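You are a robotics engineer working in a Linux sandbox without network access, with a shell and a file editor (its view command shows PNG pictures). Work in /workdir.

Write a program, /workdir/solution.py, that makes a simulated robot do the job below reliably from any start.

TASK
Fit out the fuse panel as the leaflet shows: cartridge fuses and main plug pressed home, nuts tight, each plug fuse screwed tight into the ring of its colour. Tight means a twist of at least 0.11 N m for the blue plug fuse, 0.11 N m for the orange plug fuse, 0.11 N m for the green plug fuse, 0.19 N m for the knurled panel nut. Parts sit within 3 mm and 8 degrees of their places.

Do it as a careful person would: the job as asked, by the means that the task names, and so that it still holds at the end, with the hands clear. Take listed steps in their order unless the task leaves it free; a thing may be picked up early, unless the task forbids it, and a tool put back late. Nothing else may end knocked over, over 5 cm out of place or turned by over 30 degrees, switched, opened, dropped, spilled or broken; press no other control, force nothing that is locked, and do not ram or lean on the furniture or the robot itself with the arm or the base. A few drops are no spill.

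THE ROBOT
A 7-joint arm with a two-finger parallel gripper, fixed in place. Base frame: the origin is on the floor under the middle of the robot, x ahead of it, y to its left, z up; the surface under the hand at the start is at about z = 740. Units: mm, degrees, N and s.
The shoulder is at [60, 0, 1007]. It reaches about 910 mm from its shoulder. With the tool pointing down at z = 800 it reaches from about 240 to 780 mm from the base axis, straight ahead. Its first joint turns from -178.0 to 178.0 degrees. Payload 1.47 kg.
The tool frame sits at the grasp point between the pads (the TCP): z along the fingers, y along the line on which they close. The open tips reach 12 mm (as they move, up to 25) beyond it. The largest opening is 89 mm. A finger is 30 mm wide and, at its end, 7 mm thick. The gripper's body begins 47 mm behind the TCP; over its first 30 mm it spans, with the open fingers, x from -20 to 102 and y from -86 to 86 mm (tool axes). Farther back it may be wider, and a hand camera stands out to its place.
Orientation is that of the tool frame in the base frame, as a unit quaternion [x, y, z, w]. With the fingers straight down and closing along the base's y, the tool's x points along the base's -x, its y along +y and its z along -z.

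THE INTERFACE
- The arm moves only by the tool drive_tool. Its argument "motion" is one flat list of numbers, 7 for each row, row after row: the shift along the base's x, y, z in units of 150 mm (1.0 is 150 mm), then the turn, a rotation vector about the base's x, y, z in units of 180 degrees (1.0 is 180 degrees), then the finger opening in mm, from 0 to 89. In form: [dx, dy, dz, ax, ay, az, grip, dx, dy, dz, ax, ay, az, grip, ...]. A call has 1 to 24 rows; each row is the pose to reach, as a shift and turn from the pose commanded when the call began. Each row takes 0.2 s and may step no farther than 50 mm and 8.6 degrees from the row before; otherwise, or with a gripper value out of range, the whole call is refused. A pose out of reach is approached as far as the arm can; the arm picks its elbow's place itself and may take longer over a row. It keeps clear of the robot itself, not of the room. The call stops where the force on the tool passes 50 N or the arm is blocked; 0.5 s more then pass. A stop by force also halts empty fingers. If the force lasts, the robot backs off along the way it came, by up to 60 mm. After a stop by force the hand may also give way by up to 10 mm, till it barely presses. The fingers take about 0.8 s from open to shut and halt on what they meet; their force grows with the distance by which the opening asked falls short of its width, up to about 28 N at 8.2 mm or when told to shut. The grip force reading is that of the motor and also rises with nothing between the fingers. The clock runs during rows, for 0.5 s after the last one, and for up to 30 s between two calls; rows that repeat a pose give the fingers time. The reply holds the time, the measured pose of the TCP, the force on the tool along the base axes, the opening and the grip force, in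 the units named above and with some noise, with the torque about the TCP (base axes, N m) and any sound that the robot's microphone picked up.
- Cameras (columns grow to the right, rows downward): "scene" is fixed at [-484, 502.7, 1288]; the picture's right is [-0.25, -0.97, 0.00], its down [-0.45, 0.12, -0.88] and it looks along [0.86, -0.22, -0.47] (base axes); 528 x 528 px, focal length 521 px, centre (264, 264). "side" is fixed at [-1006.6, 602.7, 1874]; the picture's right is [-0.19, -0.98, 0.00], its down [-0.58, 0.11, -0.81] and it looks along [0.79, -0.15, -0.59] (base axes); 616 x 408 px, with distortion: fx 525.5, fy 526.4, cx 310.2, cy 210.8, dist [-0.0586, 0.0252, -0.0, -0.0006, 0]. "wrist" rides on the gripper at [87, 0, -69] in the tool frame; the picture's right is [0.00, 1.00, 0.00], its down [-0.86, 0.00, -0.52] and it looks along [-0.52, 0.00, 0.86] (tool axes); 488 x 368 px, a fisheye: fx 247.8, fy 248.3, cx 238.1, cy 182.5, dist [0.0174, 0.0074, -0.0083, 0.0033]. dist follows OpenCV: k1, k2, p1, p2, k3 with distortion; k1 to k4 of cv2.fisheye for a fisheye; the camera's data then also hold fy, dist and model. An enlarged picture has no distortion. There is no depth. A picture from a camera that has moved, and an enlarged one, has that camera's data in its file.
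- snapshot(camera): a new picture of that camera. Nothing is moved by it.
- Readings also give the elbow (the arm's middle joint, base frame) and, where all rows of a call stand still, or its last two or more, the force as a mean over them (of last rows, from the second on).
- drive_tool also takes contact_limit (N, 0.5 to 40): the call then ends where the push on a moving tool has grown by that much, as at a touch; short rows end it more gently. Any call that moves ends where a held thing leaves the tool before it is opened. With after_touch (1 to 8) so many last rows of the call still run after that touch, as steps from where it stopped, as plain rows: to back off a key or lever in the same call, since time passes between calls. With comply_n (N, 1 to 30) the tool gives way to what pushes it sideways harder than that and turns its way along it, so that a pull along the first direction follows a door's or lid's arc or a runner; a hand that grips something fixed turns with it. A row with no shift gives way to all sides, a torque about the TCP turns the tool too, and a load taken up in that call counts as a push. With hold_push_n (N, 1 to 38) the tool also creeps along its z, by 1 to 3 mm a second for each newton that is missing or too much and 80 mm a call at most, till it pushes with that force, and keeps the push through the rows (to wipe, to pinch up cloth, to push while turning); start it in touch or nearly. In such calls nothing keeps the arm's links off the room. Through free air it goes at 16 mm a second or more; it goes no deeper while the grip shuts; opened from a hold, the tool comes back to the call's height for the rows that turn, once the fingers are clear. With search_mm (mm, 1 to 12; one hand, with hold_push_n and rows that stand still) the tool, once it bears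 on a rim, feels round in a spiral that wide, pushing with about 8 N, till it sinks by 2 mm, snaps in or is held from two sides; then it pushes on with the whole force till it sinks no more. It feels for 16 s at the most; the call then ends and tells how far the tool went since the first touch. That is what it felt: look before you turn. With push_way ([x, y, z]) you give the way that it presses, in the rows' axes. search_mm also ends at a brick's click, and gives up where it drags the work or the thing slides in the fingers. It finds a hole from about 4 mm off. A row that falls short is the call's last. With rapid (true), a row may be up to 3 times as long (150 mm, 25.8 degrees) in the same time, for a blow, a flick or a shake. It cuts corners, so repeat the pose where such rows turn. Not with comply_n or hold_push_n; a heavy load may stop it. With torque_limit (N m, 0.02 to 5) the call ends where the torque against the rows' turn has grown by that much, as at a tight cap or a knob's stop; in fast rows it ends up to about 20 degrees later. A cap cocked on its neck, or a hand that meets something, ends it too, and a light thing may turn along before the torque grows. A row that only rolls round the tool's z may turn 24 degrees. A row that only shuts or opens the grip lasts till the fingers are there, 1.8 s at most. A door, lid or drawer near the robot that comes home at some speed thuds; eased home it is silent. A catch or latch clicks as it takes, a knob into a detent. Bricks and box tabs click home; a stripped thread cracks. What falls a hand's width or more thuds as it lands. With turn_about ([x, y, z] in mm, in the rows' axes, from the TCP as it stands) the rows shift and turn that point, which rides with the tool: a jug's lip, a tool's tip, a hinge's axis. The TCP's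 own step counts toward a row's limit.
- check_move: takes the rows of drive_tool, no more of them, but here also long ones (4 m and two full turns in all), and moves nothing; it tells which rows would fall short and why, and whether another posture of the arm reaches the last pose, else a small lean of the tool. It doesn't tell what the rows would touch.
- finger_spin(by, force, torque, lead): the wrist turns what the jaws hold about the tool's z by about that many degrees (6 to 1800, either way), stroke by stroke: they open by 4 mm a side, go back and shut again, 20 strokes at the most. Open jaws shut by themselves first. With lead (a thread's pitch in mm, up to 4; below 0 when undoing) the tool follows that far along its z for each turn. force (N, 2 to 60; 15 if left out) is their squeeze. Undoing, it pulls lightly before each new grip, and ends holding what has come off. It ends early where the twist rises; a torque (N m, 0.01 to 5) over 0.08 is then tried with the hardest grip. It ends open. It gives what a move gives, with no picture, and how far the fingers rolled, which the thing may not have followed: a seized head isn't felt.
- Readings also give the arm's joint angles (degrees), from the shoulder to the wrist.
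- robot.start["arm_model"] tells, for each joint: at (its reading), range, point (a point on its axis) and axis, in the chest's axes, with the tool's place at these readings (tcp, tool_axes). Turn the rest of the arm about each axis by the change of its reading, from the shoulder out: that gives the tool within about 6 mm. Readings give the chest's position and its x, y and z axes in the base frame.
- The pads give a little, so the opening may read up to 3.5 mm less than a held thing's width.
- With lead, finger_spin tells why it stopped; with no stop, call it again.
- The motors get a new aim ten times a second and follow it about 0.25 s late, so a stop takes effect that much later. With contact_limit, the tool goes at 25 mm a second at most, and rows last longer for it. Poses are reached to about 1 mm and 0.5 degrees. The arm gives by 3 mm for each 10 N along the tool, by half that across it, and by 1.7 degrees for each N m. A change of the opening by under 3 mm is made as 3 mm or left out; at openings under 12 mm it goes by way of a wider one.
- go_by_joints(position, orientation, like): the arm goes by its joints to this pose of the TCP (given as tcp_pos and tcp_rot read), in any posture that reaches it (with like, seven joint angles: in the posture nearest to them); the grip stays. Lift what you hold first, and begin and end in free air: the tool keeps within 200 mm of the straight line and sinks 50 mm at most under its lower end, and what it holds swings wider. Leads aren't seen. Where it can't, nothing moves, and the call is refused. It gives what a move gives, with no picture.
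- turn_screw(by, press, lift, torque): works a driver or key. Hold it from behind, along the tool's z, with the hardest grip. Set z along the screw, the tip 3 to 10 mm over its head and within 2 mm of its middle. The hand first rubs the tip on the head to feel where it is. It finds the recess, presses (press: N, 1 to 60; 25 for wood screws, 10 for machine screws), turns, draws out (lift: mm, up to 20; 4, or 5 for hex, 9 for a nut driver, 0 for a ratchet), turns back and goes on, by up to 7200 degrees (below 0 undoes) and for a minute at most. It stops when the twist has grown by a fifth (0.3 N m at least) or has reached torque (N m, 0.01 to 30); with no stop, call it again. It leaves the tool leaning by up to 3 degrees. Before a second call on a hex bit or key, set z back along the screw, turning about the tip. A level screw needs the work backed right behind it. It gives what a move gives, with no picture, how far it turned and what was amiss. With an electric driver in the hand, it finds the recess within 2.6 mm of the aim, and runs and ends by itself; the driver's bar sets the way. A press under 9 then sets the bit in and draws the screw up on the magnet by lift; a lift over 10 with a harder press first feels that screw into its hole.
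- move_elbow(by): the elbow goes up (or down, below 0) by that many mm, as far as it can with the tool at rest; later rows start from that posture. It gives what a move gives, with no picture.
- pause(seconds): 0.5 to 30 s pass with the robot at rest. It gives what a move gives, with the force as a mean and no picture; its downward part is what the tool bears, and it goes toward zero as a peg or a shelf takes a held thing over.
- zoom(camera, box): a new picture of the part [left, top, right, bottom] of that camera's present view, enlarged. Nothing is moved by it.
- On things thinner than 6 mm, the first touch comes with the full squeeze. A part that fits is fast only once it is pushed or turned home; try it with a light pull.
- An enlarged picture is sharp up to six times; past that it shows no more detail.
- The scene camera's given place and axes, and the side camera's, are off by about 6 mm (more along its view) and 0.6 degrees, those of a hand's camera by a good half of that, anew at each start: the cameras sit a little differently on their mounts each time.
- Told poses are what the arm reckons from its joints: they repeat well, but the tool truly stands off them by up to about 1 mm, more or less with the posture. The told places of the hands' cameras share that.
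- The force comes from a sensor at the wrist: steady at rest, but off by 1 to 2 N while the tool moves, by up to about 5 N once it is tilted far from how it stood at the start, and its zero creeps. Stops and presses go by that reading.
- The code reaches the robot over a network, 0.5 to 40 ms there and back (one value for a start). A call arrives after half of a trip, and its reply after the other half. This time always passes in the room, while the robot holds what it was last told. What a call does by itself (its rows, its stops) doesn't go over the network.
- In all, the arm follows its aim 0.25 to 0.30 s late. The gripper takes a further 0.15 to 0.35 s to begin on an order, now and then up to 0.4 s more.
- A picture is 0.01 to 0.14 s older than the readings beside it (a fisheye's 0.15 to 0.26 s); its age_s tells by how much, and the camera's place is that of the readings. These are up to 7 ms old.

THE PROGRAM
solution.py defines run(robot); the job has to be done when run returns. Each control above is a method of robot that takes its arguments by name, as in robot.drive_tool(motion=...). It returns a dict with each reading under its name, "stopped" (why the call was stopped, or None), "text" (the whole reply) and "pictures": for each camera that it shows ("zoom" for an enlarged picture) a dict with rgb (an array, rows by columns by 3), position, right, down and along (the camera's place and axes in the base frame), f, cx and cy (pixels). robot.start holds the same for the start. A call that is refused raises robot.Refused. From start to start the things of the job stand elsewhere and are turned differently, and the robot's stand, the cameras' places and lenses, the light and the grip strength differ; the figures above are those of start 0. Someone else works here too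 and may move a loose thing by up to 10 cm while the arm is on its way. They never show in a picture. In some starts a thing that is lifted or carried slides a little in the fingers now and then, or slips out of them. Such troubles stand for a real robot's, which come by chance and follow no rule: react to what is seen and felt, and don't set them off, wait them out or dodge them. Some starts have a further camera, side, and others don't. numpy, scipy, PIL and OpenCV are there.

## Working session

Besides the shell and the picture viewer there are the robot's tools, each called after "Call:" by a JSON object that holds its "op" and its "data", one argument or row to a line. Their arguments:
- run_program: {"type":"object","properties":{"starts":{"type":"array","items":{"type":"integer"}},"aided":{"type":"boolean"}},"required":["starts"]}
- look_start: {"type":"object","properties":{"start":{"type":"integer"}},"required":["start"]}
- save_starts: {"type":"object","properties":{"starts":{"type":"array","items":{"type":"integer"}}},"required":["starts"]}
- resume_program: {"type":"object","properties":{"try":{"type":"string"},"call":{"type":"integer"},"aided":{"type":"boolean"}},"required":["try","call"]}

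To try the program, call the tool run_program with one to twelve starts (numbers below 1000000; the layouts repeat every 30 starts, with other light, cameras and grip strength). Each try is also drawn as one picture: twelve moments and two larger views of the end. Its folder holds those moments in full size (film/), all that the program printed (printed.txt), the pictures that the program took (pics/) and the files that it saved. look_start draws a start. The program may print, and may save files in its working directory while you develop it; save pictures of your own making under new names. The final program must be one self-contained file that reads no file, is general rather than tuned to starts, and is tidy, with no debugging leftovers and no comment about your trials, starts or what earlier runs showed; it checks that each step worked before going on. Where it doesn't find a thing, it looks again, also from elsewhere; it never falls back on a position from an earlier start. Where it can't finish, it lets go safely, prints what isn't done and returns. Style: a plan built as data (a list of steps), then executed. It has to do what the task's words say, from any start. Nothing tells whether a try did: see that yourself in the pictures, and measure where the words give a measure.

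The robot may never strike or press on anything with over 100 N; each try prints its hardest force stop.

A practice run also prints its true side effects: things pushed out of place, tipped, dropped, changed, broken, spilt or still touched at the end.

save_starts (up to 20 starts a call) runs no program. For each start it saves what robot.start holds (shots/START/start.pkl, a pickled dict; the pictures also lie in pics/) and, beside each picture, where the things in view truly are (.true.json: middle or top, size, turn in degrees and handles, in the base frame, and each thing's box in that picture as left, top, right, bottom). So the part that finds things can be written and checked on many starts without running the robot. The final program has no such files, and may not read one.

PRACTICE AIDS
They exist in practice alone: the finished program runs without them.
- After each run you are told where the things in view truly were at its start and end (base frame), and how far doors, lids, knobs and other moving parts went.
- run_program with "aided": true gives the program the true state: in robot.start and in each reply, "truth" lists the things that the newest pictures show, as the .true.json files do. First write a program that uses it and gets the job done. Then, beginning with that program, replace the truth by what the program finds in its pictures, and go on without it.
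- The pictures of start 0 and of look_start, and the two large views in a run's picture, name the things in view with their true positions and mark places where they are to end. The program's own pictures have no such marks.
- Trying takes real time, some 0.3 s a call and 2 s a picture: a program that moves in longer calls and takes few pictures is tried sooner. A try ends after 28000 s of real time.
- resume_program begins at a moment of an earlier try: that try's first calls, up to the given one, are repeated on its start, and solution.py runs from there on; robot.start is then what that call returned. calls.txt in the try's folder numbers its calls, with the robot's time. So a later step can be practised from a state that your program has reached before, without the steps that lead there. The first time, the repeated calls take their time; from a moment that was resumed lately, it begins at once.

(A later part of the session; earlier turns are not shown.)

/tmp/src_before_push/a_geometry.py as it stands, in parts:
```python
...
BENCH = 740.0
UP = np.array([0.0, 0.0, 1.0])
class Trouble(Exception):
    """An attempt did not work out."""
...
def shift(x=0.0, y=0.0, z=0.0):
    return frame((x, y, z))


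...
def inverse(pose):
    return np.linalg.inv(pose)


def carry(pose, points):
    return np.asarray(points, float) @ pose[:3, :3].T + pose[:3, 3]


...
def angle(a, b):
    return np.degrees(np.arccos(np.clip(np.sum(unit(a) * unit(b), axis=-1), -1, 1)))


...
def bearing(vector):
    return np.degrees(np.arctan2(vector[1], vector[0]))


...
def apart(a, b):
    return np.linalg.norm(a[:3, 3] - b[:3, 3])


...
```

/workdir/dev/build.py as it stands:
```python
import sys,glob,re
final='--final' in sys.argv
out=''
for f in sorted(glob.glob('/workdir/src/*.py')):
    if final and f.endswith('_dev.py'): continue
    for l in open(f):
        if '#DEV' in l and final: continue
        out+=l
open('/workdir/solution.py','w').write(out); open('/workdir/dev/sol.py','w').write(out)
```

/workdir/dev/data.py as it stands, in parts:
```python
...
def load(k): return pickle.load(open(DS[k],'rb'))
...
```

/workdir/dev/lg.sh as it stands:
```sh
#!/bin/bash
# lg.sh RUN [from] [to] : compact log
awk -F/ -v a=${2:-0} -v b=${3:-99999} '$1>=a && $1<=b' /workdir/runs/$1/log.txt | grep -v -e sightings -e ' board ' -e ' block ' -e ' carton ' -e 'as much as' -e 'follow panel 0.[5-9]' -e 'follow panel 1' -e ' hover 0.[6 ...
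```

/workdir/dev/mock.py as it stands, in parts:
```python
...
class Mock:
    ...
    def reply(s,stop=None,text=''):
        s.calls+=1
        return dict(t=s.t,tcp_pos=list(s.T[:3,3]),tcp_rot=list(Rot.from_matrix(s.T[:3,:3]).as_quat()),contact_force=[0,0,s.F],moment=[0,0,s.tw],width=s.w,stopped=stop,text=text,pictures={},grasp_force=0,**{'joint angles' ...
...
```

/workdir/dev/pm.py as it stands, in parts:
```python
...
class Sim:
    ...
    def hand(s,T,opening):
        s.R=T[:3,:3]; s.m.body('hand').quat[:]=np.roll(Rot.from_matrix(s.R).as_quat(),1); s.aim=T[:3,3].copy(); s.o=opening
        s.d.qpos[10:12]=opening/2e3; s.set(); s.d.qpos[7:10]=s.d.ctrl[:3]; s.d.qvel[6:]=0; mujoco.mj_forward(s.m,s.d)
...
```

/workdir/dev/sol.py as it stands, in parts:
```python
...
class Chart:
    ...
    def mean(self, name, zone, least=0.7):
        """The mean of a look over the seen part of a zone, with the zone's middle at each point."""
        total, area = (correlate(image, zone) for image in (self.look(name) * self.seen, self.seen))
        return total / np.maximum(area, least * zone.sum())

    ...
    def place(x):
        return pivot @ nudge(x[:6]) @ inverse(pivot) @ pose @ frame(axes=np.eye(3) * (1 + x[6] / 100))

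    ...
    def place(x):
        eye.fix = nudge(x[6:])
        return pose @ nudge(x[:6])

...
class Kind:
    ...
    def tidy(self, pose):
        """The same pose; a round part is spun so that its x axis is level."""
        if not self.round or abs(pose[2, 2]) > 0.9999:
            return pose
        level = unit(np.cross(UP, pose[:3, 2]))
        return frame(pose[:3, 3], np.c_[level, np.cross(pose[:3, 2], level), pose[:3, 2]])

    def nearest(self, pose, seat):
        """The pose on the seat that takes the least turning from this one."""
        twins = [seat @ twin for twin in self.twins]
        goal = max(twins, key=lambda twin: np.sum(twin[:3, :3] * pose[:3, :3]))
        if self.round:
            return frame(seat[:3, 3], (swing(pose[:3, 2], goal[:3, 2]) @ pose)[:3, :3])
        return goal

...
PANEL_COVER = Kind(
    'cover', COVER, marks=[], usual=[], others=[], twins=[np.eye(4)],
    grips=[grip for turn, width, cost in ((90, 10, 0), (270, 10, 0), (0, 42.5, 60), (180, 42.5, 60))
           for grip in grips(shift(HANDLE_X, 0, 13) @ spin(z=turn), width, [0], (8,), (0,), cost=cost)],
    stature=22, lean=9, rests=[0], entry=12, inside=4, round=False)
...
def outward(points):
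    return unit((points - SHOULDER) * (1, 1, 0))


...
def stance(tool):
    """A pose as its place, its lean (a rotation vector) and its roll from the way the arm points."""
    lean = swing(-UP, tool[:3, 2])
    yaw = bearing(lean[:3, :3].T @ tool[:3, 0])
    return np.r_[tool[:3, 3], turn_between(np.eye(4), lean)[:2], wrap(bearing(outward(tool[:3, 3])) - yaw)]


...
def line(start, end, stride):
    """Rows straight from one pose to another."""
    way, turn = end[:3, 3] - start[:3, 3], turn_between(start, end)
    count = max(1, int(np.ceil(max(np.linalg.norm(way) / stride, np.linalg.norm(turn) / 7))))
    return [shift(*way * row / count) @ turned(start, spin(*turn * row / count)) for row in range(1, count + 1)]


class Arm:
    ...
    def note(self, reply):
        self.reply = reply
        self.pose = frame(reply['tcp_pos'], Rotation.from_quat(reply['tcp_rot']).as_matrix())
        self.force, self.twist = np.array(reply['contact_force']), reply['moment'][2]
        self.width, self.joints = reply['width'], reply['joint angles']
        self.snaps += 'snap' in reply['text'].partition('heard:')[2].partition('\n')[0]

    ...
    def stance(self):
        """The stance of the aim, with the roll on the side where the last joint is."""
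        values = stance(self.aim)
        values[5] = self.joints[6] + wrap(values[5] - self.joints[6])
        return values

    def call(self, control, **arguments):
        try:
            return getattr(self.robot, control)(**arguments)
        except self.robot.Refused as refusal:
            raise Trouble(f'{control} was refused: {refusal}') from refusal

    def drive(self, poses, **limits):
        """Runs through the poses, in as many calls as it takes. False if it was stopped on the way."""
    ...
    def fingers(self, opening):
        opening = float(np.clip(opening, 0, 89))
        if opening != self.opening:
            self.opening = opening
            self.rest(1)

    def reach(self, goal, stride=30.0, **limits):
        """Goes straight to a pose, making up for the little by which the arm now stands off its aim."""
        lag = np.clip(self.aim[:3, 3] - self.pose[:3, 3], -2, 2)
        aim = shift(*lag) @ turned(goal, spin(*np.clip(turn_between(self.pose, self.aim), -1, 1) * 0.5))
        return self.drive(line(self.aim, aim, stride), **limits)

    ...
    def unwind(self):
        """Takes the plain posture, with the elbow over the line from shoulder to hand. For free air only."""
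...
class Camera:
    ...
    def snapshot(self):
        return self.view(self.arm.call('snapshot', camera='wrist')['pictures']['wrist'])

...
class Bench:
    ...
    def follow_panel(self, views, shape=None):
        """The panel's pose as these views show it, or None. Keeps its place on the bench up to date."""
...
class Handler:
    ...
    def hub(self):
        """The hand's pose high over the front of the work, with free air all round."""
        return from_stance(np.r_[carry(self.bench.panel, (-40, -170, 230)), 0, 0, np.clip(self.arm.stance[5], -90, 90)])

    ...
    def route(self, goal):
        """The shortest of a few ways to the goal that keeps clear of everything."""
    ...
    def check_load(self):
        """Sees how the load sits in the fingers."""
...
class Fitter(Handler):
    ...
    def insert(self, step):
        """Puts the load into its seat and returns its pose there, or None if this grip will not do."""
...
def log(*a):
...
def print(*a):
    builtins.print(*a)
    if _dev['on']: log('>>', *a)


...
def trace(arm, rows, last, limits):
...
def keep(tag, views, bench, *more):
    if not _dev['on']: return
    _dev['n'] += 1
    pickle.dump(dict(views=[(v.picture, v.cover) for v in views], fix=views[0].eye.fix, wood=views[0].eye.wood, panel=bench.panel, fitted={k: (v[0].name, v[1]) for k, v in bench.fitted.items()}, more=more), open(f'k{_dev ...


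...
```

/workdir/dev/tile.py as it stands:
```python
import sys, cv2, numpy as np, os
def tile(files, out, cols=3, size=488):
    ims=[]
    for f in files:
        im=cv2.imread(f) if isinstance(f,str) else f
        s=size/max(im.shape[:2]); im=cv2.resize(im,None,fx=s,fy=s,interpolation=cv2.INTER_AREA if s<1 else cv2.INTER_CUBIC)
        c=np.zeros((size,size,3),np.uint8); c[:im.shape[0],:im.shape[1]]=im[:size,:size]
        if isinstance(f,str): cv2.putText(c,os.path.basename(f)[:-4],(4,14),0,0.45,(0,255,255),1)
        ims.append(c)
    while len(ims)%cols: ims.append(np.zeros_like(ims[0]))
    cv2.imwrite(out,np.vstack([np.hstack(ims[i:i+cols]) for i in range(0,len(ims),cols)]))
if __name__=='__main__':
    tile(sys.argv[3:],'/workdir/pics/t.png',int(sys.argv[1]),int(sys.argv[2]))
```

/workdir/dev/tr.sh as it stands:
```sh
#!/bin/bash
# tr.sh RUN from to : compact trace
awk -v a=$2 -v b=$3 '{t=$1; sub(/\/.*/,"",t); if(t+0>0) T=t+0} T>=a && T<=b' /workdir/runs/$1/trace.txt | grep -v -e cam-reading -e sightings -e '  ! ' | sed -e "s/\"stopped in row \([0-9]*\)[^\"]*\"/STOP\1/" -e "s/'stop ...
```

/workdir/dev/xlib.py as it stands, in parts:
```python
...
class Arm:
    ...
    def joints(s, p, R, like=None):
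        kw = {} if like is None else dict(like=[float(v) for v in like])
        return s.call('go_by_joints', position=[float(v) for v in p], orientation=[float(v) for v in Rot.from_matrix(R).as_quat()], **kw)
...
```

```bash
cd /workdir; bash dev/lg.sh 031_start37 255 405 190 | grep -v "follow\|combed" | head -70
```

```text
258 felt [1.13 -0.73] height 10.23 side [0.72 -1.09] [1.32 -1.19] [0. -0.5 0.6]
263 felt [0.87 0.24] height 10.23 side [0.52 1.21] [1.02 1.01] [-0.1 -0.9 0.4]
267 felt [-0.6 -1.2] height 10.13 side [0.02 -1.09] [0.22 -0.99] [0.2 -0.5 0.3]
271 felt [-0.87 -0.24] height 10.03 side [-0.98 -0.79] [-0.68 -0.69] [0. -0.8 0.4]
276 felt [0.53 -1.93] height 10.23 side [0.12 -1.69] [0.22 -1.59] [-0.2 -1. 0.6]
280 felt [-0.26 0.96] height 10.13 side [0.22 0.91] [-0.28 1.31] [0.1 -0.6 0.7]
284 felt [1.4 -1.69] height 10.03 side [1.22 -2.79] [1.52 -1.89] [0.3 -0.6 0.7]
288 in hand nut 0.38 0.71 [7.24 -0.21 6.63 -0.1 4.44 0.06] held [2.28 0.28 31.82] at [-137.7 -2.3 66.2] tilt 4.6
288 in hand nut 0.46 0.71 [7.21 -1.44 7.56 1.33 22.72 -1.29] held [4.77 -1.05 33.95] at [-136.8 -3.4 62.9] tilt 22.9
292 felt [0. 0.] height 9.70 side [-0.92 -0.53] [-0.32 0.57] [-0.1 -0.9 0.6]
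296 felt [-0.26 0.97] height 9.80 side [-0.32 1.47] [-0.22 1.27] [0.1 -0.8 0.3]
301 felt [-1.13 0.74] height 10.00 side [-0.52 -0.13] [-0.62 0.67] [0.1 -0.5 0.6]
305 felt [-0.87 -0.23] height 9.80 side [-1.02 -0.33] [-1.32 -0.13] [0.4 -0.7 0.2]
310 felt [0.61 1.2] height 9.90 side [0.68 1.27] [0.88 1.47] [0.4 -0.7 0.3]
314 felt [0.87 0.23] height 9.80 side [1.58 0.37] [0.88 0.37] [0.1 -0.7 0.6]
319 felt [-0.51 1.93] height 9.90 side [-0.62 2.07] [-0.42 2.17] [0.3 -0.6 0.5]
323 felt [-1.38 1.7] height 9.50 side [-1.92 1.27] [-1.92 1.47] [0.1 -0.6 0.4]
328 felt [0.26 -0.97] height 9.90 side [0.28 -0.63] [0.38 -0.43] [0.3 -0.7 0.4]
331 in hand nut 0.44 0.60 [7.11 -0.22 6.36 0.49 4.18 -0.44] held [2.47 0.07 31.8] at [-136.4 -1.8 66.6] tilt 4.1
331 in hand nut 0.41 0.60 [8.3 -1.01 6.24 -0.83 22.88 0.66] held [6.29 -0.62 32.77] at [-136.9 -4.1 63.4] tilt 22.8
336 felt [0. 0.] height 9.57 side [-0.54 -0.79] [-0.14 -0.19] [0.2 -0.9 0.4]
341 felt [-0.87 -0.23] height 9.77 side [-0.34 -0.59] [-0.54 -0.19] [0.1 -0.7 0.4]
345 felt [0.25 -0.97] height 9.67 side [1.06 -1.39] [0.86 -1.09] [0.2 -0.4 0.6]
349 felt [0.87 0.23] height 9.87 side [1.36 -0.29] [1.26 0.01] [0.4 -0.5 0.5]
354 felt [-0.62 -1.2] height 9.67 side [-1.04 -0.99] [-1.14 -0.99] [0.4 -0.5 0.6]
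359 felt [-0.25 0.97] height 9.67 side [0.16 0.01] [-0.04 0.51] [0. -0.5 0.6]
363 felt [-1.12 0.74] height 9.57 side [-1.24 0.41] [-1.14 0.51] [0.2 -0.7 0.6]
367 felt [1.12 -0.74] height 9.77 side [0.56 -0.59] [0.86 -0.49] [0.1 -0.5 0.6]
372 felt [0.62 1.2] height 9.67 side [0.46 0.81] [0.46 0.91] [0.5 -0.5 0.6]
374 >> nut 1: the nut did not go in
374 ===== nut 1 1
376 rest 90 63.62
381 in hand nut 0.79 0.71 [-1.22 -0.08 2.29 0.14 0.02 -0.12] held [-6.23 0.26 27.27] at [-373.6 -112. 37.6] tilt 90.3
381 in hand nut 0.76 0.71 [-1.08 -0.09 2.09 0.11 0.68 -0.1] held [-6.01 0.25 27.13] at [-373.6 -112. 37.9] tilt 90.9
381 rest 90 52.46
386 set down at [-374.3 -113. 10.1] tilt 90.3
```

```bash
cd /workdir; bash dev/lg.sh 031_start37 205 256 190 | grep -v "follow\|combed" | head -30; bash dev/lg.sh 031_start37 386 450 230 | grep -v "follow\|combed" | head -14; bash dev/tr.sh 031_start37 386 420 250 | cut -c1-250 | head -30; ls runs/031_start37 | grep "nut"
```

```text
214 examine cover 0.91 at [0.7 0.2 33.3] tilt 0.2
214 sits 0.75 0.31 0.11
214 ===== nut 1 0
216 examine nut 0.80 at [-184.5 -38. 10.1] tilt 52.4
220 examine nut 0.74 at [-184.1 -37.7 10.3] tilt 53.8
220 grip cost 52.07 onward 4.11 width 23.70 gap 16 pitch 40.00 posture [518.42 -85.54 13.82 13.78]
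245 in hand nut 0.54 0.70 [6.47 -0.21 6.2 0.16 5.45 -0.14] held [1.58 -0.22 32.28] at [-137.6 -1.4 67.6] tilt 5.6
245 in hand nut 0.00 0.70 [1. 0.36 -1.5 -0.14 -0.01 0.12] held [-4.64 0.37 24.07] at [-138.4 -1.5 77.9] tilt 0.2
249 felt [0. 0.] height 10.33 side [0.32 -0.79] [0.22 -0.49] [0.3 -0.5 0.4]
254 felt [0.26 -0.96] height 9.93 side [0.42 -0.89] [0.42 -1.09] [0.2 -0.7 0.5]
386 set down at [-374.3 -113. 10.1] tilt 90.3
412 ! ['out of reach, approached as far as the arm can: row 5 (row 5: the arm is stretched; short by 24.0 mm and 3.0 degrees)']
412 >> nut 1: the arm did not get there (out of reach)
412 ===== nut 1 2
414 ! ['out of reach, approached as far as the arm can: row 1 (row 1: the arm is stretched; short by 11.0 mm and 0.0 degrees)']
414 >> nut 1: the hand is caught
414 ===== nut 1 3
417 ! ['out of reach, approached as far as the arm can: row 2 (row 2: joint 6 at its end (1 is at the shoulder); short by 22.0 mm and 0.0 degrees)']
417 >> nut 1: the hand is caught
417 ===== nut 1 4
419 ! ['out of reach, approached as far as the arm can: row 1 (row 1: joint 6 at its end (1 is at the shoulder); short by 11.0 mm and 0.0 degrees)']
419 >> nut 1: the hand is caught
419 ===== nut 1 5
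421 ! ['out of reach, approached as far as the arm can: row 1 (row 1: joint 6 at its end (1 is at the shoulder); short by 11.0 mm and 0.0 degrees)']
386/680 set down at [-374.3 -113. 10.1] tilt 90.3
 387.1 1 p [262.6 517.5 771.9] lag [-0.21 -0.07 -0.47] F [0.1 -1.1 0.5] Mz 0.05 w 30.4 q [60 41 -9 130 -49 -47 -4] 
 389.3 2 {c: 12} p [264.1 492.6 803.5] lag [-0.75 0.28 0.44] F [0.6 -0.7 -0.2] Mz 0.06 w 30.4 q [58 33 -10 135 -54 -46 -2] 
 390.9 1 p [264.1 492.8 803.5] lag [-0.75 0.08 0.44] F [0.7 -0.7 0.0] Mz 0.07 w 88.8 q [58 33 -10 135 -54 -46 -2] 
 394.4 13 p [282.7 567.8 1016.9] lag [-0.34 -0.12 -0.04] F [0.4 -0.5 -0.2] Mz 0.05 w 88.8 q [107 58 -88 64 -117 -70 176] 
 395.2 0 elbow p [282.7 567.7 1016.7] lag [-0.34 -0.02 0.16] F [0.6 -0.4 -0.2] Mz 0.05 w 88.8 q [107 58 -88 64 -117 -70 175] ['out of reach approached as far as the arm can: row 1']
 397.0 6 p [381.7 468.3 1016.5] lag [-0.52 0.22 0.36] F [0.2 -0.5 -0.1] Mz 0.03 w 88.8 q [105 47 -87 86 -118 -63 151] 
 398.4 0 elbow p [381.6 468.3 1016.6] lag [-0.42 0.22 0.26] F [0.2 -1.0 0.2] Mz 0.06 w 88.8 q [92 29 -53 81 -153 -50 173] ['out of reach approached as far as the arm can: row 1']
 400.2 6 p [480.5 369.3 1016.2] lag [-0.5 0.05 0.66] F [0.4 -0.5 0.1] Mz 0.05 w 88.8 q [78 27 -58 86 -139 -52 146] 
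 401.3 0 elbow p [480.7 369. 1016.5] lag [-0.7 0.35 0.36] F [0.5 -0.6 0.1] Mz 0.06 w 88.8 q [72 24 -47 86 -148 -50 152] ['out of reach approached as far as the arm can: row 1']
 403.1 6 p [579.3 269.2 1016.2] lag [-0.47 0.98 0.66] F [0.7 -0.7 -0.2] Mz 0.07 w 88.8 q [45 31 -40 75 -137 -58 132] 
 405.5 6 p [676.5 170.2 1017.4] lag [1.15 0.82 -0.54] F [0.5 -0.6 -0.2] Mz 0.06 w 88.8 q [22 61 -67 33 -99 -84 128] 
406/702 follow panel 0.88 [-3.89 -2. 0.22 0.08 0.13 0.19]
406/702 board 0.09 0.87 [-250.22 -73.78 -0. 0. -0. 0.06]
406/703 block 0.55 0.93 [250.27 -74.95 0. -0. 0. -0.01]
406/704 carton 0.51 0.55 [-470.69 56.09 0. 0. 0. 4.53]
 410.9 1 p [676.5 170. 1017.5] lag [1.15 1.02 -0.64] F [0.3 -0.7 -0.3] Mz 0.05 w 70.0 q [22 61 -67 33 -99 -84 128] 
 412.5 13 p [602.5 294.6 957.6] lag [-93.34 162.7 -74.76] F [0.0 -0.1 0.1] Mz 0.01 w 70.0 q [36 68 -76 26 -101 -89 132] ['out of reach approached as far as the arm can: row 5 (row 5: the arm is stretched; short by 24.0 mm and 3.0 degrees)']
412/712 >> nut 1: the arm did not get there (out of reach)
412/712 ===== nut 1 2
 413.5 2 p [602.8 293.6 957.7] lag [-0.3 1. -0.1] F [0.3 -0.4 0.2] Mz 0.02 w 70.0 q [36 68 -76 26 -101 -89 132] 
 414.4 2 {c: 12} p [599.8 291. 968.1] lag [-4.28 -3.53 31.9] F [0.1 -0.2 0.0] Mz 0.0 w 70.0 q [39 68 -83 32 -96 -91 129] ['out of reach approached as far as the arm can: row 1 (row 1: the arm is stretched; short by 11.0 mm and 0.0 degrees)']
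414/714 >> nut 1: the hand is caught
414/714 ===== nut 1 3
 415.4 2 p [599.8 291. 968.2] lag [0. 0. -0.1] F [0.0 -0.4 0.1] Mz 0.01 w 70.0 q [39 68 -83 32 -96 -91 129] 
 417.0 2 {c: 12} p [595.2 287.4 989.2] lag [-2.38 -3.53 21.3] F [0.2 -0.3 0.1] Mz 0.01 w 70.0 q [37 67 -84 26 -95 -93 131] ['out of reach approached as far as the arm can: row 2 (row 2: joint 6 at its end (1 is at the shoulder); short by 22.0 mm and 
417/716 >> nut 1: the hand is caught
417/716 ===== nut 1 4
 417.9 2 p [595.2 287.4 989.] lag [0. 0. 0.2] F [0.1 -0.3 0.0] Mz 0.01 w 70.0 q [36 67 -84 26 -95 -93 131] 
 418.9 2 {c: 12} p [592. 283.8 999.] lag [-3.93 -3.63 32.55] F [0.2 -0.4 0.0] Mz 0.02 w 70.0 q [38 66 -86 30 -94 -94 129] ['out of reach approached as far as the arm can: row 1 (row 1: joint 6 at its end (1 is at the shoulder); short by 11.0 mm and 0
d025_216_nut.jpg
d026_216_nut.jpg
d027_220_nut.jpg
d028_220_nut.jpg
d029_232_nut.jpg
d030_245_nut.jpg
d031_245_nut.jpg
d034_288_nut.jpg
d035_288_nut.jpg
d038_331_nut.jpg
d039_331_nut.jpg
d042_381_nut.jpg
d043_381_nut.jpg
```

```bash
cd /workdir; python3 dev/tile.py 3 480 runs/031_start37/d029_232_nut.jpg runs/031_start37/d030_245_nut.jpg runs/031_start37/d031_245_nut.jpg runs/031_start37/d034_288_nut.jpg runs/031_start37/d038_331_nut.jpg runs/031_start37/d042_381_nut.jpg; bash dev/tr.sh 031_start37 232 246 200
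```

```text
232/395 hover 0.64 [-0.13 0.42 0.01]
 233.5 3 {c: 5} p [451.2 449.1 797.8] lag [-0.01 0.07 0.11] F [0.1 -0.3 0.3] Mz -0.01 w 39.6 q [7 47 47 96 -24 51 -76] 
 235.1 5 {c: 4} p [449. 451.7 783.8] lag [-0.28 -0.04 0.18] F [0.1 -0.2 0.3] Mz -0.01 w 39.6 q [8 48 46 96 -25 49 -75] 
 236.6 5 {c: 4} p [447.3 452.9 777.4] lag [-0.03 -0.17 -0.15] F [0.1 -0.1 0.2] Mz -0.01 w 39.6 q [8 49 45 96 -25 48 -75] 
 237.9 1 p [447.3 452.8 777.4] lag [-0.03 -0.07 -0.15] F [0.0 -0.4 0.3] Mz -0.02 w 23.2 q [8 49 45 96 -25 48 -75] 
 239.9 3 {c: 9} p [446.6 452.6 813.8] lag [0.67 0.13 -0.55] F [0.1 -0.2 -0.2] Mz -0.02 w 23.2 q [7 45 48 96 -23 52 -76] 
 241.1 0 elbow p [446.7 452.6 812.9] lag [0.57 0.13 0.35] F [0.0 -0.2 -0.2] Mz -0.01 w 23.2 q [22 38 28 97 -4 49 -87] ['out of reach approached as far as the arm can: row 1']
 244.9 16 p [486.8 441.1 834.3] lag [0.24 -0.03 -0.31] F [0.4 -0.5 -0.1] Mz 0.05 w 23.2 q [45 26 2 115 -79 21 -76] 
245/412 in hand nut 0.54 0.70 [6.47 -0.21 6.2 0.16 5.45 -0.14] held [1.58 -0.22 32.28] at [-137.6 -1.4 67.6] tilt 5.6
245/412 in hand nut 0.00 0.70 [1. 0.36 -1.5 -0.14 -0.01 0.12] held [-4.64 0.37 24.07] at [-138.4 -1.5 77.9] tilt 0.2
245/414 follow panel 0.60 [3.5 2.17 -0.7 0.09 -0.19 -0.]
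```

View /workdir/pics/t.png

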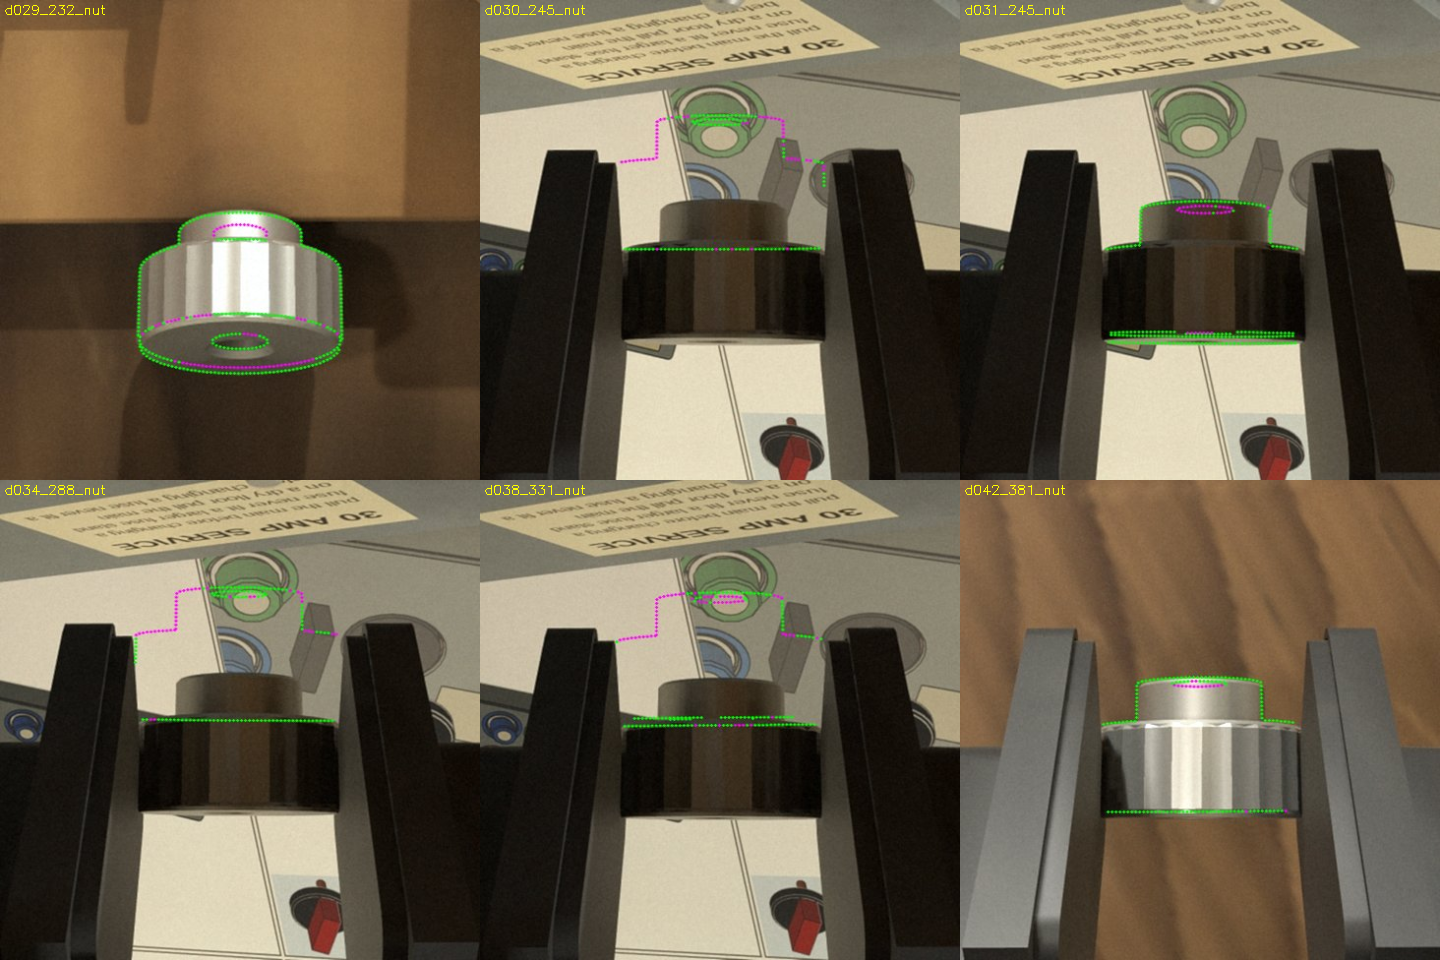

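```bash
cd /workdir; cat > dev/p1.py <<'EOF'
import sys,glob,re,pickle; sys.path.insert(0,'/workdir/dev')
import numpy as np
rows=[]
for d in sorted(glob.glob('/workdir/runs/02[078]_*')+glob.glob('/workdir/runs/031_*')):
    ks=sorted(glob.glob(d+'/k*_insert.pkl')); L=open(d+'/log.txt').read().split('\n'); ev=[]
    for i,l in enumerate(L):
        if ' in hand ' in l and 'follow panel' in L[i+1]:
            v=[float(x) for x in re.findall(r'-?\d+\.?\d*',L[i+1].split('follow panel')[1])]
            n=0
            for m in L[i+2:]:
                if ' felt ' in m: n+=1
                elif 'in hand' in m or '=====' in m or 'stroke' in m or 'pressed' in m: break
            ev.append((v,n,l.split()[3]))
    P=[pickle.load(open(k,'rb')) for k in ks]; P=[p for p in P if p['more'][0]!='cover']
    if len(P)!=len(ev): continue
    for p,(v,n,name) in zip(P,ev):
        a=np.degrees(np.arccos(-p['views'][0][0]['along'][2])); rows.append((a,v[0],np.hypot(v[1],v[2]),v[3],n,name,d[-11:]))
A=np.array([r[:5] for r in rows])
for lo,hi in ((0,15),(15,27),(27,35),(35,45),(45,55),(55,65),(65,90)):
    s=A[(A[:,0]>=lo)&(A[:,0]<hi)]
    if len(s): print(lo,hi,len(s),'fit %.2f shift mean %.2f max %.2f dz %.2f feels %.2f'%(s[:,1].mean(),s[:,2].mean(),s[:,2].max(),np.abs(s[:,3]).mean(),s[:,4].mean()))
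for r in rows:
    if r[0]>55 or r[2]>2 or r[4]>3: print(np.round(r[:5],1),r[5:])
EOF
python3 dev/p1.py; python3 - <<'EOF'
import glob,re,numpy as np
for d in sorted(glob.glob('/workdir/runs/02[078]_*')+glob.glob('/workdir/runs/031_*')):
    q=np.array([[int(x) for x in m.split()] for m in re.findall(r' q \[([-\d ]+)\]',open(d+'/trace.txt').read())])
    if q[:,5].min()<12: print(d[-11:],q[:,5].min(),(q[:,5]<12).sum(),q[q[:,5].argmin()])
EOF
```

```text
0 15 24 fit 0.91 shift mean 0.33 max 1.03 dz 0.29 feels 1.58
15 27 15 fit 0.93 shift mean 0.43 max 1.42 dz 0.53 feels 1.00
27 35 258 fit 0.85 shift mean 0.68 max 2.18 dz 0.41 feels 1.02
35 45 33 fit 0.97 shift mean 0.52 max 1.10 dz 0.52 feels 1.33
45 55 8 fit 0.94 shift mean 0.51 max 0.84 dz 0.55 feels 1.00
55 65 1 fit 0.84 shift mean 0.31 max 0.31 dz 0.48 feels 1.00
65 90 7 fit 0.71 shift mean 1.12 max 4.12 dz 0.53 feels 5.57
[41.5  1.   0.8 -0.4  5. ] ('orange', '020_start44')
[41.3  1.   0.6 -0.6  4. ] ('orange', '020_start48')
[ 5.1  0.9  0.5 -0.1  9. ] ('main', '027_start66')
[70.5  1.   0.7  0.3  1. ] ('nut', '027_start67')
[71.2  0.9  0.1 -0.6  1. ] ('green', '027_start67')
[61.1  0.8  0.3 -0.5  1. ] ('main', '027_start69')
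[ 5.6  0.9  0.1 -0.2  4. ] ('main', '027_start71')
[31.4  1.   2.  -0.5  1. ] ('nut', '027_start75')
[81.4  0.6  0.4 -0.2  1. ] ('green', '028_start31')
[31.4  1.   2.  -0.7  1. ] ('nut', '028_start79')
[71.1  0.6  4.1 -0.7  9. ] ('nut', '031_start37')
[72.2  0.6  1.  -1.   9. ] ('nut', '031_start37')
[72.3  0.6  0.3 -0.9  9. ] ('nut', '031_start37')
[71.1  0.6  1.3 -0.   9. ] ('nut', '031_start39')
[31.6  1.   2.2 -0.8  1. ] ('nut', '031_start61')
[10.9  1.   0.1 -0.5  5. ] ('blue', '031_start65')
020_start40 0 5 [ 42   8   8 142  -5   0  54]
020_start41 -19 7 [ 91  32 -19 123 -31 -19 -29]
020_start42 -7 4 [ 19  18   0 126  -1  -7  -1]
020_start43 -9 4 [ 18  36   5 111  27  -9  -8]
020_start44 4 2 [ 76  26   7 121 -24   4 -55]
020_start46 2 2 [ 60  16  10 132 -28   2 -44]
020_start47 -20 4 [-16  30  30 124  49 -20 -29]
020_start48 -23 7 [ -9  21  25 140  24 -23   5]
020_start49 11 2 [ 70  35  11 106 -19  11  55]
027_start66 -14 2 [ -6  32  12 118  34 -14 -14]
027_start67 -11 9 [  0  34   6 114  19 -11   3]
027_start69 0 2 [ 75  18   7 132 -39   0 -40]
027_start70 -2 6 [ 48  16   6 135 -37  -2 -29]
027_start71 -10 8 [ 54  23  -7 124 -21 -10  -9]
027_start72 -14 4 [ 14  30  11 122  28 -14 -29]
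027_start73 -8 2 [ 20  36   4 108  44  -8 -24]
028_start30 -27 3 [ 37  20 -39 144 -31 -27  39]
028_start31 -14 7 [-33  30   6 122  15 -14  -5]
028_start33 3 2 [ 18  17 -16 131  32   3  -8]
028_start34 3 5 [ 69  24   7 124 -25   3 -41]
028_start77 -25 9 [-26  34  43 120  63 -25 -47]
028_start78 -10 8 [ 52  23  -2 125  -5 -10 -25]
028_start79 -18 2 [ 70  25   2 131  -1 -18  32]
031_start36 -14 5 [ -8  32  16 116  47 -14 -28]
031_start37 -96 41 [ 40  64 -87  33 -95 -96 128]
031_start39 -6 20 [ 27  59  54 127 -33  -6 -44]
031_start60 -28 5 [-26  21  41 144  33 -28 -28]
031_start61 -15 6 [-31  29   3 123   7 -15   3]
031_start62 -21 2 [-14  27  31 129  41 -21 -17]
031_start63 -25 8 [-23  21  28 141  24 -25  -7]
031_start64 3 7 [ 67  24   8 124 -27   3 -40]
```

```bash
cd /workdir; python3 - <<'EOF'
import glob,re,numpy as np
for d in sorted(glob.glob('/workdir/runs/02[078]_*')+glob.glob('/workdir/runs/031_*')):
    t=open(d+'/trace.txt').read()
    q=np.array([[int(x) for x in m.split()] for m in re.findall(r' q \[([-\d ]+)\]',t)])
    k=np.abs(q[:,4])>80
    if k.any(): print(d[-11:],k.sum(),q[np.abs(q[:,4]).argmax()],'unwinds',t.count(' unwind p'))
EOF
grep -n " 39[0-9]\.[0-9] s\| 41[0-9]\.[0-9] s" runs/031_start37/calls.txt | tr '\n' ';'; bash dev/lg.sh 031_start39 205 420 150 | grep -v "combed\|stroke\|tw \|cover" | head -60
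```

```text
027_start67 6 [ -33   32   48  127   93    0 -134] unwinds 0
027_start69 3 [100  33  -2 113 -82  33 -55] unwinds 0
028_start31 8 [ -14   23   15  126 -146   26  -28] unwinds 0
028_start78 9 [  33   25   20  127   88   27 -138] unwinds 1
031_start36 8 [  74   22    7  130 -108   28  -44] unwinds 0
031_start37 173 [  92   29  -53   81 -153  -50  173] unwinds 1
031_start39 46 [ 90  19 -20 127 -86  12 -36] unwinds 0
302:302 390.9 s drive_tool;303:303 394.4 s drive_tool;304:304 394.4 s snapshot;305:305 395.2 s move_elbow;306:306 397.0 s drive_tool;307:307 397.0 s snapshot;308:308 398.4 s move_elbow;316:316 410.9 s drive_tool;317:317 412.5 s drive_tool;318:318 413.5 s drive_tool;319:319 414.4 s drive_tool;320:320 415.4 s drive_tool;321:321 417.0 s drive_tool;322:322 417.9 s drive_tool;323:323 418.9 s drive_tool;324:324 419.9 s drive_tool;211 sits 0.70 0.26 0.34
211 ===== nut 1 0
215 examine nut 0.90 at [-254.5 -212.6 7.9] tilt 1.7
220 examine nut 0.90 at [-254.2 -212.6 7.4] tilt 1.7
220 grip cost 16.16 onward -9.78 width 23.70 gap 16 pitch 10.00 posture [338.08 21.12 8.33 3.38]
234 >> nut 1: the nut did not come up well
234 ===== nut 1 1
234 ! ['STOP
262 inspect 0.09 at [-139.7 0.9 31.1] tilt 11.8
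266 examine nut 0.77 at [-234.9 -216.3 10.2] tilt 91.1
271 examine nut 0.73 at [-236.1 -216. 12.] tilt 90.9
271 grip cost 356.03 onward 300.00 width 23.70 gap 16 pitch 90.00 posture [352.59 148.76 0.87 0.45]
279 hover 0.58 [0.11 -0.33 -0.41]
288 rest 90 44.79
290 in hand nut 0.45 0.75 [-0.15 0.33 0.42 0.02 2.63 -0.37] held [-2.56 0.34 23.66] at [-371.4 -151.2 40.3] tilt 87.5
290 in hand nut 0.47 0.75 [-0.03 0.32 0.3 0.02 2.67 -0.34] held [-2.44 0.33 23.54] at [-371.3 -151.2 40.4] tilt 87.5
290 rest 90 41.23
295 set down at [-370.9 -150.8 11.3] tilt 90.0
302 examine nut 0.55 at [-371.8 -149.5 10.6] tilt 92.6
307 examine nut 0.54 at [-371.7 -149.6 10.8] tilt 92.3
307 grip cost 338.28 onward 300.00 width 23.70 gap 16 pitch 90.00 posture [491.86 139.79 2.28 1.47]
324 rest 90 40.61
325 in hand nut 0.32 0.74 [-0.02 0.25 -0.23 0.03 3.97 0.1] held [-2.56 0.25 19.46] at [-391.4 -151.2 40.6] tilt 85.8
325 in hand nut 0.30 0.74 [0.21 0.25 -0.45 0.03 4.02 0.19] held [-2.33 0.24 19.25] at [-391.2 -151.2 40.8] tilt 85.8
325 rest 90 41.39
330 set down at [-391.6 -150.7 11.1] tilt 90.0
337 examine nut 0.60 at [-391.5 -148.9 10.7] tilt 92.9
342 examine nut 0.61 at [-391.5 -148.7 10.9] tilt 89.0
342 grip cost 59.80 onward 3.83 width 23.70 gap 16 pitch 40.00 posture [402.99 -52. 48.97 29.03]
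351 hover 0.57 [-1.04 -0.35 0.01]
368 in hand nut 0.43 0.55 [6.26 0.27 5.7 1.27 3.52 -1.04] held [0.73 0.22 30.94] at [-136.5 -1.6 67.9] tilt 3.8
368 in hand nut 0.36 0.55 [9.48 -0.39 5.5 0.56 30.35 -0.32] held [7.81 -0.45 32.46] at [-137.1 -6.1 62.2] tilt 30.3
372 felt [0. 0.] height 8.33 side [0.34 0.18] [-1.06 0.88] [-1.6 0.5 -2.3]
377 felt [-1.28 0.42] height 8.33 side [-1.26 0.38] [-1.86 0.38] [0.2 -0.2 0.3]
381 felt [-0.5 0.87] height 8.93 side [-0.66 1.08] [-1.16 0.78] [-0.8 -0.4 -0.4]
386 felt [-1.77 1.29] height 10.03 side [-0.76 1.38] [-0.86 1.48] [-0.3 -6. -5.]
390 felt [-0.99 1.74] height 10.33 side [-0.76 1.58] [-0.76 1.58] [-0.3 -3.7 -5.7]
395 felt [-2.06 -0.03] height 11.23 side [-2.66 -0.12] [-2.76 -0.12] [-1.9 -3.1 -4.7]
399 felt [-0.78 -0.45] height 11.43 side [-2.06 0.58] [-2.06 0.58] [-2.2 -3.3 -5.2]
404 felt [0.28 1.31] height 11.73 side [-0.56 2.08] [-0.56 2.08] [-4.9 -3.2 -5.1]
408 felt [-2.56 0.84] height 12.33 side [-1.46 0.98] [-1.46 0.98] [-0.5 2.3 -1.9]
410 rest 90 57.96
412 ! ['STOP
412 >> nut 1: the arm did not get there (STOP
412 ===== nut 1 2
```

```bash
cd /workdir; bash dev/tr.sh 031_start39 368 391 150 | sed 's/Mz.*w \([0-9.]*\) q.*\]\( \[STOP.*\)\?/w\1/' | cut -c1-120; bash dev/lg.sh 031_start39 412 520 150 | grep -v "combed\|tw \|cover" | head -12;  bash dev/lg.sh 031_start65 440 620 150 | grep -v "combed\|tw \|cover" | head -32
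```

```text
368/524 in hand nut 0.43 0.55 [6.26 0.27 5.7 1.27 3.52 -1.04] held [0.73 0.22 30.94] at [-136.5 -1.6 67.9] tilt 3.8
368/524 in hand nut 0.36 0.55 [9.48 -0.39 5.5 0.56 30.35 -0.32] held [7.81 -0.45 32.46] at [-137.1 -6.1 62.2] tilt 30.3
368/526 follow panel 0.65 [1.19 0.41 -0.03 -0.01 -0.07 0.01]
 369.3 2 p [278.3 506.1 815.5] lag [0.07 0.69 1.08] F [0.4 -0.2 0.1] w24.1 
 370.1 1 p [278.9 505.7 813.7] lag [-0.07 0.61 0.15] F [0.2 -0.6 0.0] w24.1 
 370.9 1 p [279.1 505.8 809.6] lag [-0.4 0.43 0.33] F [0.6 -0.3 -0.3] w24.1 
 372.3 12 {c: 3.5} p [277.7 506.5 806.8] lag [0.66 -0.45 -12.] F [-1.6 0.5 -2.3] w24.1
372/534 felt [0. 0.] height 8.33 side [0.34 0.18] [-1.06 0.88] [-1.6 0.5 -2.3]
 373.2 1 p [279.4 505.6 811.6] lag [-1.7 0.9 -0.8] F [0.3 -0.5 -0.3] w24.1 
 373.9 1 p [277.2 505.9 816.4] lag [-1.41 1.04 -0.93] F [0.4 -0.3 0.1] w24.1 
 374.7 1 p [277.3 506.2 812.9] lag [-1.23 0.89 -1.05] F [0.4 -0.3 0.1] w24.1 
 375.5 1 p [277.5 506. 809.1] lag [-1.24 0.93 -0.38] F [0.5 -0.2 0.0] w24.1 
 376.8 12 {c: 3.5} p [276.9 506. 806.8] lag [-0.65 0.97 -12.7] F [0.2 -0.2 0.3] w24.1
377/543 felt [-1.28 0.42] height 8.33 side [-1.26 0.38] [-1.86 0.38] [0.2 -0.2 0.3]
 377.8 1 p [277.3 505.7 810.8] lag [-0.4 0.3 0.] F [0.5 -0.4 -0.4] w24.1 
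 378.5 1 p [278.6 506.8 816.4] lag [-0.73 -0.01 -0.13] F [0.9 -0.5 -0.5] w24.1 
 379.3 1 p [278.3 506.7 813.1] lag [-0.77 -0.22 -0.45] F [0.5 -0.2 0.0] w24.1 
 380.1 1 p [278.1 506.7 810.] lag [-0.6 -0.43 -0.68] F [0.3 -0.1 -0.3] w24.1 
 381.3 12 {c: 3.5} p [277.6 506.4 807.4] lag [0.07 -0.34 -13.6] F [-0.8 -0.4 -0.4] w23.7
381/552 felt [-0.5 0.87] height 8.93 side [-0.66 1.08] [-1.16 0.78] [-0.8 -0.4 -0.4]
 382.0 1 p [277.8 506.4 807.6] lag [-0.2 0. 3.8] F [0.3 2.7 -7.3] w23.7 
 382.8 1 p [277.5 505.3 812.1] lag [-0.71 1.61 6.17] F [-0.5 -1.6 -14.1] w23.7 
 383.6 1 p [278.1 506.6 809.8] lag [-1.82 1.92 4.97] F [0.9 -3.1 -14.1] w23.7 
 384.4 1 p [278. 507. 808.6] lag [-2.83 1.83 3.17] F [1.5 -3.9 -9.5] w23.7 
 385.8 12 {c: 3.5} p [277.9 507.1 808.5] lag [-2.91 1.64 -12.03] F [-0.3 -6.0 -5.0] w23.7
386/566 felt [-1.77 1.29] height 10.03 side [-0.76 1.38] [-0.86 1.48] [-0.3 -6. -5.]
 386.6 1 p [278. 507. 808.6] lag [-0.1 0.1 3.9] F [3.1 -2.8 -12.1] w23.7 
 387.4 1 p [278.3 506.6 811.9] lag [-0.63 0.86 6.37] F [3.3 -3.4 -14.4] w23.3 
 388.2 1 p [278.1 507.2 809.1] lag [-0.96 1.02 5.67] F [3.3 -3.8 -14.4] w23.3 
 388.9 1 p [278. 507.2 808.9] lag [-1.19 1.17 2.87] F [2.7 -5.2 -9.7] w23.3 
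 390.1 12 {c: 3.5} p [278. 507.2 808.8] lag [-1.42 1.33 -12.33] F [-0.3 -3.7 -5.7] w23.3
390/578 felt [-0.99 1.74] height 10.33 side [-0.76 1.58] [-0.76 1.58] [-0.3 -3.7 -5.7]
 390.9 1 p [278.1 507.2 809.] lag [-0.1 0. 3.8] F [0.3 -0.3 -11.9] w23.3 
412 ! ['STOP
412 >> nut 1: the arm did not get there (STOP
412 ===== nut 1 2
445 inspect 0.87 at [-138.1 1.7 50.7] tilt 0.2
445 sits 2.06 7.57 0.22
463 stroke 307.35 left 6.71 z 812.80 off [0.28 -0.7] [2.2 -1.2 1.2] twist 0.00 24.10 27.30 None
444 stroke 292.43 left 5.14 z 813.40 off [0.25 -0.83] [-0.8 -3.1 0.] twist 0.03 23.90 28.20 None
531 ! ['STOP
531 stroke 64.68 left 0.77 z 807.90 off [0.25 -0.83] [-0.3 -0.7 -0.4] twist -0.09 23.20 28.00 STOP
558 inspect 0.92 at [137.2 0.2 44.9] tilt 0.8
558 sits 0.29 1.22 0.74
558 ===== plug fuse 1 0
560 ring {'blue': np.float32(1.0), 'orange': np.float32(0.0), 'green': np.float32(0.0)}
563 examine blue plug fuse 0.91 at [233.5 53.2 18.8] tilt 0.4
567 examine blue plug fuse 0.87 at [233.7 53.2 18.3] tilt 0.5
567 grip cost 4.00 onward -13.15 width 32.90 gap 16 pitch 0.00 posture [630.55 27.89 0.51 0.1]
577 >> plug fuse 1: the fingers did not close on the part
577 ===== plug fuse 1 1
606 inspect 0.00 at [34.3 32.8 38.1] tilt 16.1
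608 examine blue plug fuse 0.97 at [260.8 121. 19.2] tilt 0.4
612 examine blue plug fuse 0.86 at [260.8 121. 19.1] tilt 0.1
612 grip cost 26.91 onward 2.16 width 32.90 gap 16 pitch 20.00 posture [618.07 -6.01 20.12 2.]
```

```bash
cd /workdir; cat > /tmp/e8.py <<'EOF'
import sys; sys.path.insert(0,'/workdir/dev'); from ed import sub
sub('h',"""            view = self.check_load()
            pose, panel = arm.pose @ load.held, bench.panel
            if kind is not PANEL_COVER:
                view = self.camera.snapshot()
                view.cover.append(carry(pose, kind.points))
                panel = bench.follow_panel([view])
                if panel is None:
                    raise Trouble('the panel has moved')
            goal = kind.nearest(pose, panel @ step.seat) @ inverse(load.held)
            keep('insert', [view], bench, step.title, pose, arm.pose)  #DEV
""","""            self.check_load()
            pose = arm.pose @ load.held
            panel = bench.panel if kind is PANEL_COVER else self.sight_panel(carry(pose, kind.points))
            goal = kind.nearest(pose, panel @ step.seat) @ inverse(load.held)
""",
"""    def insert(self, step):""",'''    def sight_panel(self, hidden):
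        """The panel's pose as seen past the load. A grazing view only tells whether it is still in its place."""
        bench, view = self.bench, self.camera.snapshot()
        view.cover.append(hidden)
        known, panel = bench.panel, bench.follow_panel([view])
        if panel is None:
            raise Trouble('the panel has moved')
        if angle(view.pose[:3, 2], -UP) > 58 and apart(panel, known) < 7:
            panel = bench.panel = known
        return panel

    def insert(self, step):''',
"""            arm.reach(shift(z=4) @ arm.pose, 4)
""","""            landed = arm.pose
            arm.reach(shift(z=4) @ landed, 4)
            if (arm.force - unloaded)[2] < -4:  # it holds against the lift, so it has caught after all
                log('  caught', arm.force)  #DEV
                arm.drive(line(arm.aim, landed, 8))
                return True
""")
sub('g',"""            raise Trouble(f'the {load.kind.name} is not seen in the hand')""".replace('load.kind','kind'),"""            raise Trouble(f'the {kind.name} is not seen in the hand')""",
"""        load.held = inverse(arm.pose) @ kind.nearest(expected, pose)
        return view
""","""        load.held = inverse(arm.pose) @ kind.nearest(expected, pose)
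""",
"""        if arm.askew > 65 and arm.drive(self.route(self.hub())):
            arm.unwind()
""","""        if arm.tangled:
            arm.drive(self.route(self.hub()))
            if arm.pose[2, 3] > BENCH + 170:
                arm.unwind(self.hub())
""",
"""        if not self.arm.reach(goal, contact_limit=12):
""","""        if not self.arm.reach(goal, contact_limit=12) and self.arm.reply['stopped']:
""",
"""            arm.unwind()
        arm.fingers(89)""","""            arm.unwind(arm.aim)
        arm.fingers(89)""",
"""            point = pose[:3, 3]
        return kind.tidy(pose)
""","""            point = pose[:3, 3]
        sunk = np.clip(BENCH - carry(pose, kind.points)[:, 2].min(), 0, 1.2)
        return kind.tidy(shift(z=sunk) @ pose)
""")
sub('e',"""        self.note(robot.start)
        self.aim = self.pose
""","""        self.note(robot.start)
        self.aim, self.fell_short = self.pose, False
""",
"""            if self.reply['stopped'] or 'out of reach' in self.reply['text']:
                self.aim = self.pose
                return False
""","""            short = 'out of reach' in self.reply['text']
            self.fell_short |= short
            if short or self.reply['stopped']:
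                self.aim = self.pose
                return False
""",
"""    def raise_elbow(self):""",'''    @property
    def tangled(self):
        """Whether the arm is far from its plain posture: the elbow has swung out or the wrist has turned over."""
        return self.fell_short or self.askew > 65 or (self.joints[5] < 0 and abs(self.joints[4]) > 80)

    def raise_elbow(self):''',
"    def unwind(self):...trace(self, [], self.aim, 'unwind')  #DEV\n",
'''    def unwind(self, goal):
        """Goes to a pose in the plain posture, the elbow over the line from shoulder to hand. For free air only."""
        like = [bearing(outward(goal[:3, 3])), 0, 0, 110, 0, 80, stance(goal)[5]]
        log('unwind', self.joints)  #DEV
        with suppress(Trouble):
            self.note(self.call('go_by_joints', position=goal[:3, 3].tolist(), like=[float(v) for v in like],
                                orientation=Rotation.from_matrix(goal[:3, :3]).as_quat().tolist()))
            self.aim, self.fell_short = self.pose, False
            trace(self, [], self.aim, 'unwind')  #DEV
''')
EOF
python3 /tmp/e8.py; python3 dev/build.py; cp solution.py /tmp/solution_dev.py
cat > solution.py <<'EOF'
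import numpy as np
def run(robot):
    print(robot.start['joint angles'], robot.start['tcp_pos'])
    from scipy.spatial.transform import Rotation as R
    p=[365.,258.,970.]; b=np.degrees(np.arctan2(p[1],p[0]-60))
    for roll in (90,):
        q=(R.from_euler('z',b-roll,degrees=True)*R.from_euler('x',180,degrees=True)).as_quat().tolist()
        try:
            r=robot.go_by_joints(position=p,orientation=q,like=[b,0,0,110,0,80,roll]); print(r['text'][:700])
        except robot.Refused as e: print('refused',e)
EOF
grep -n "^DOWN" src/a_geometry.py
```

```text
94:DOWN = spin(x=180)
```

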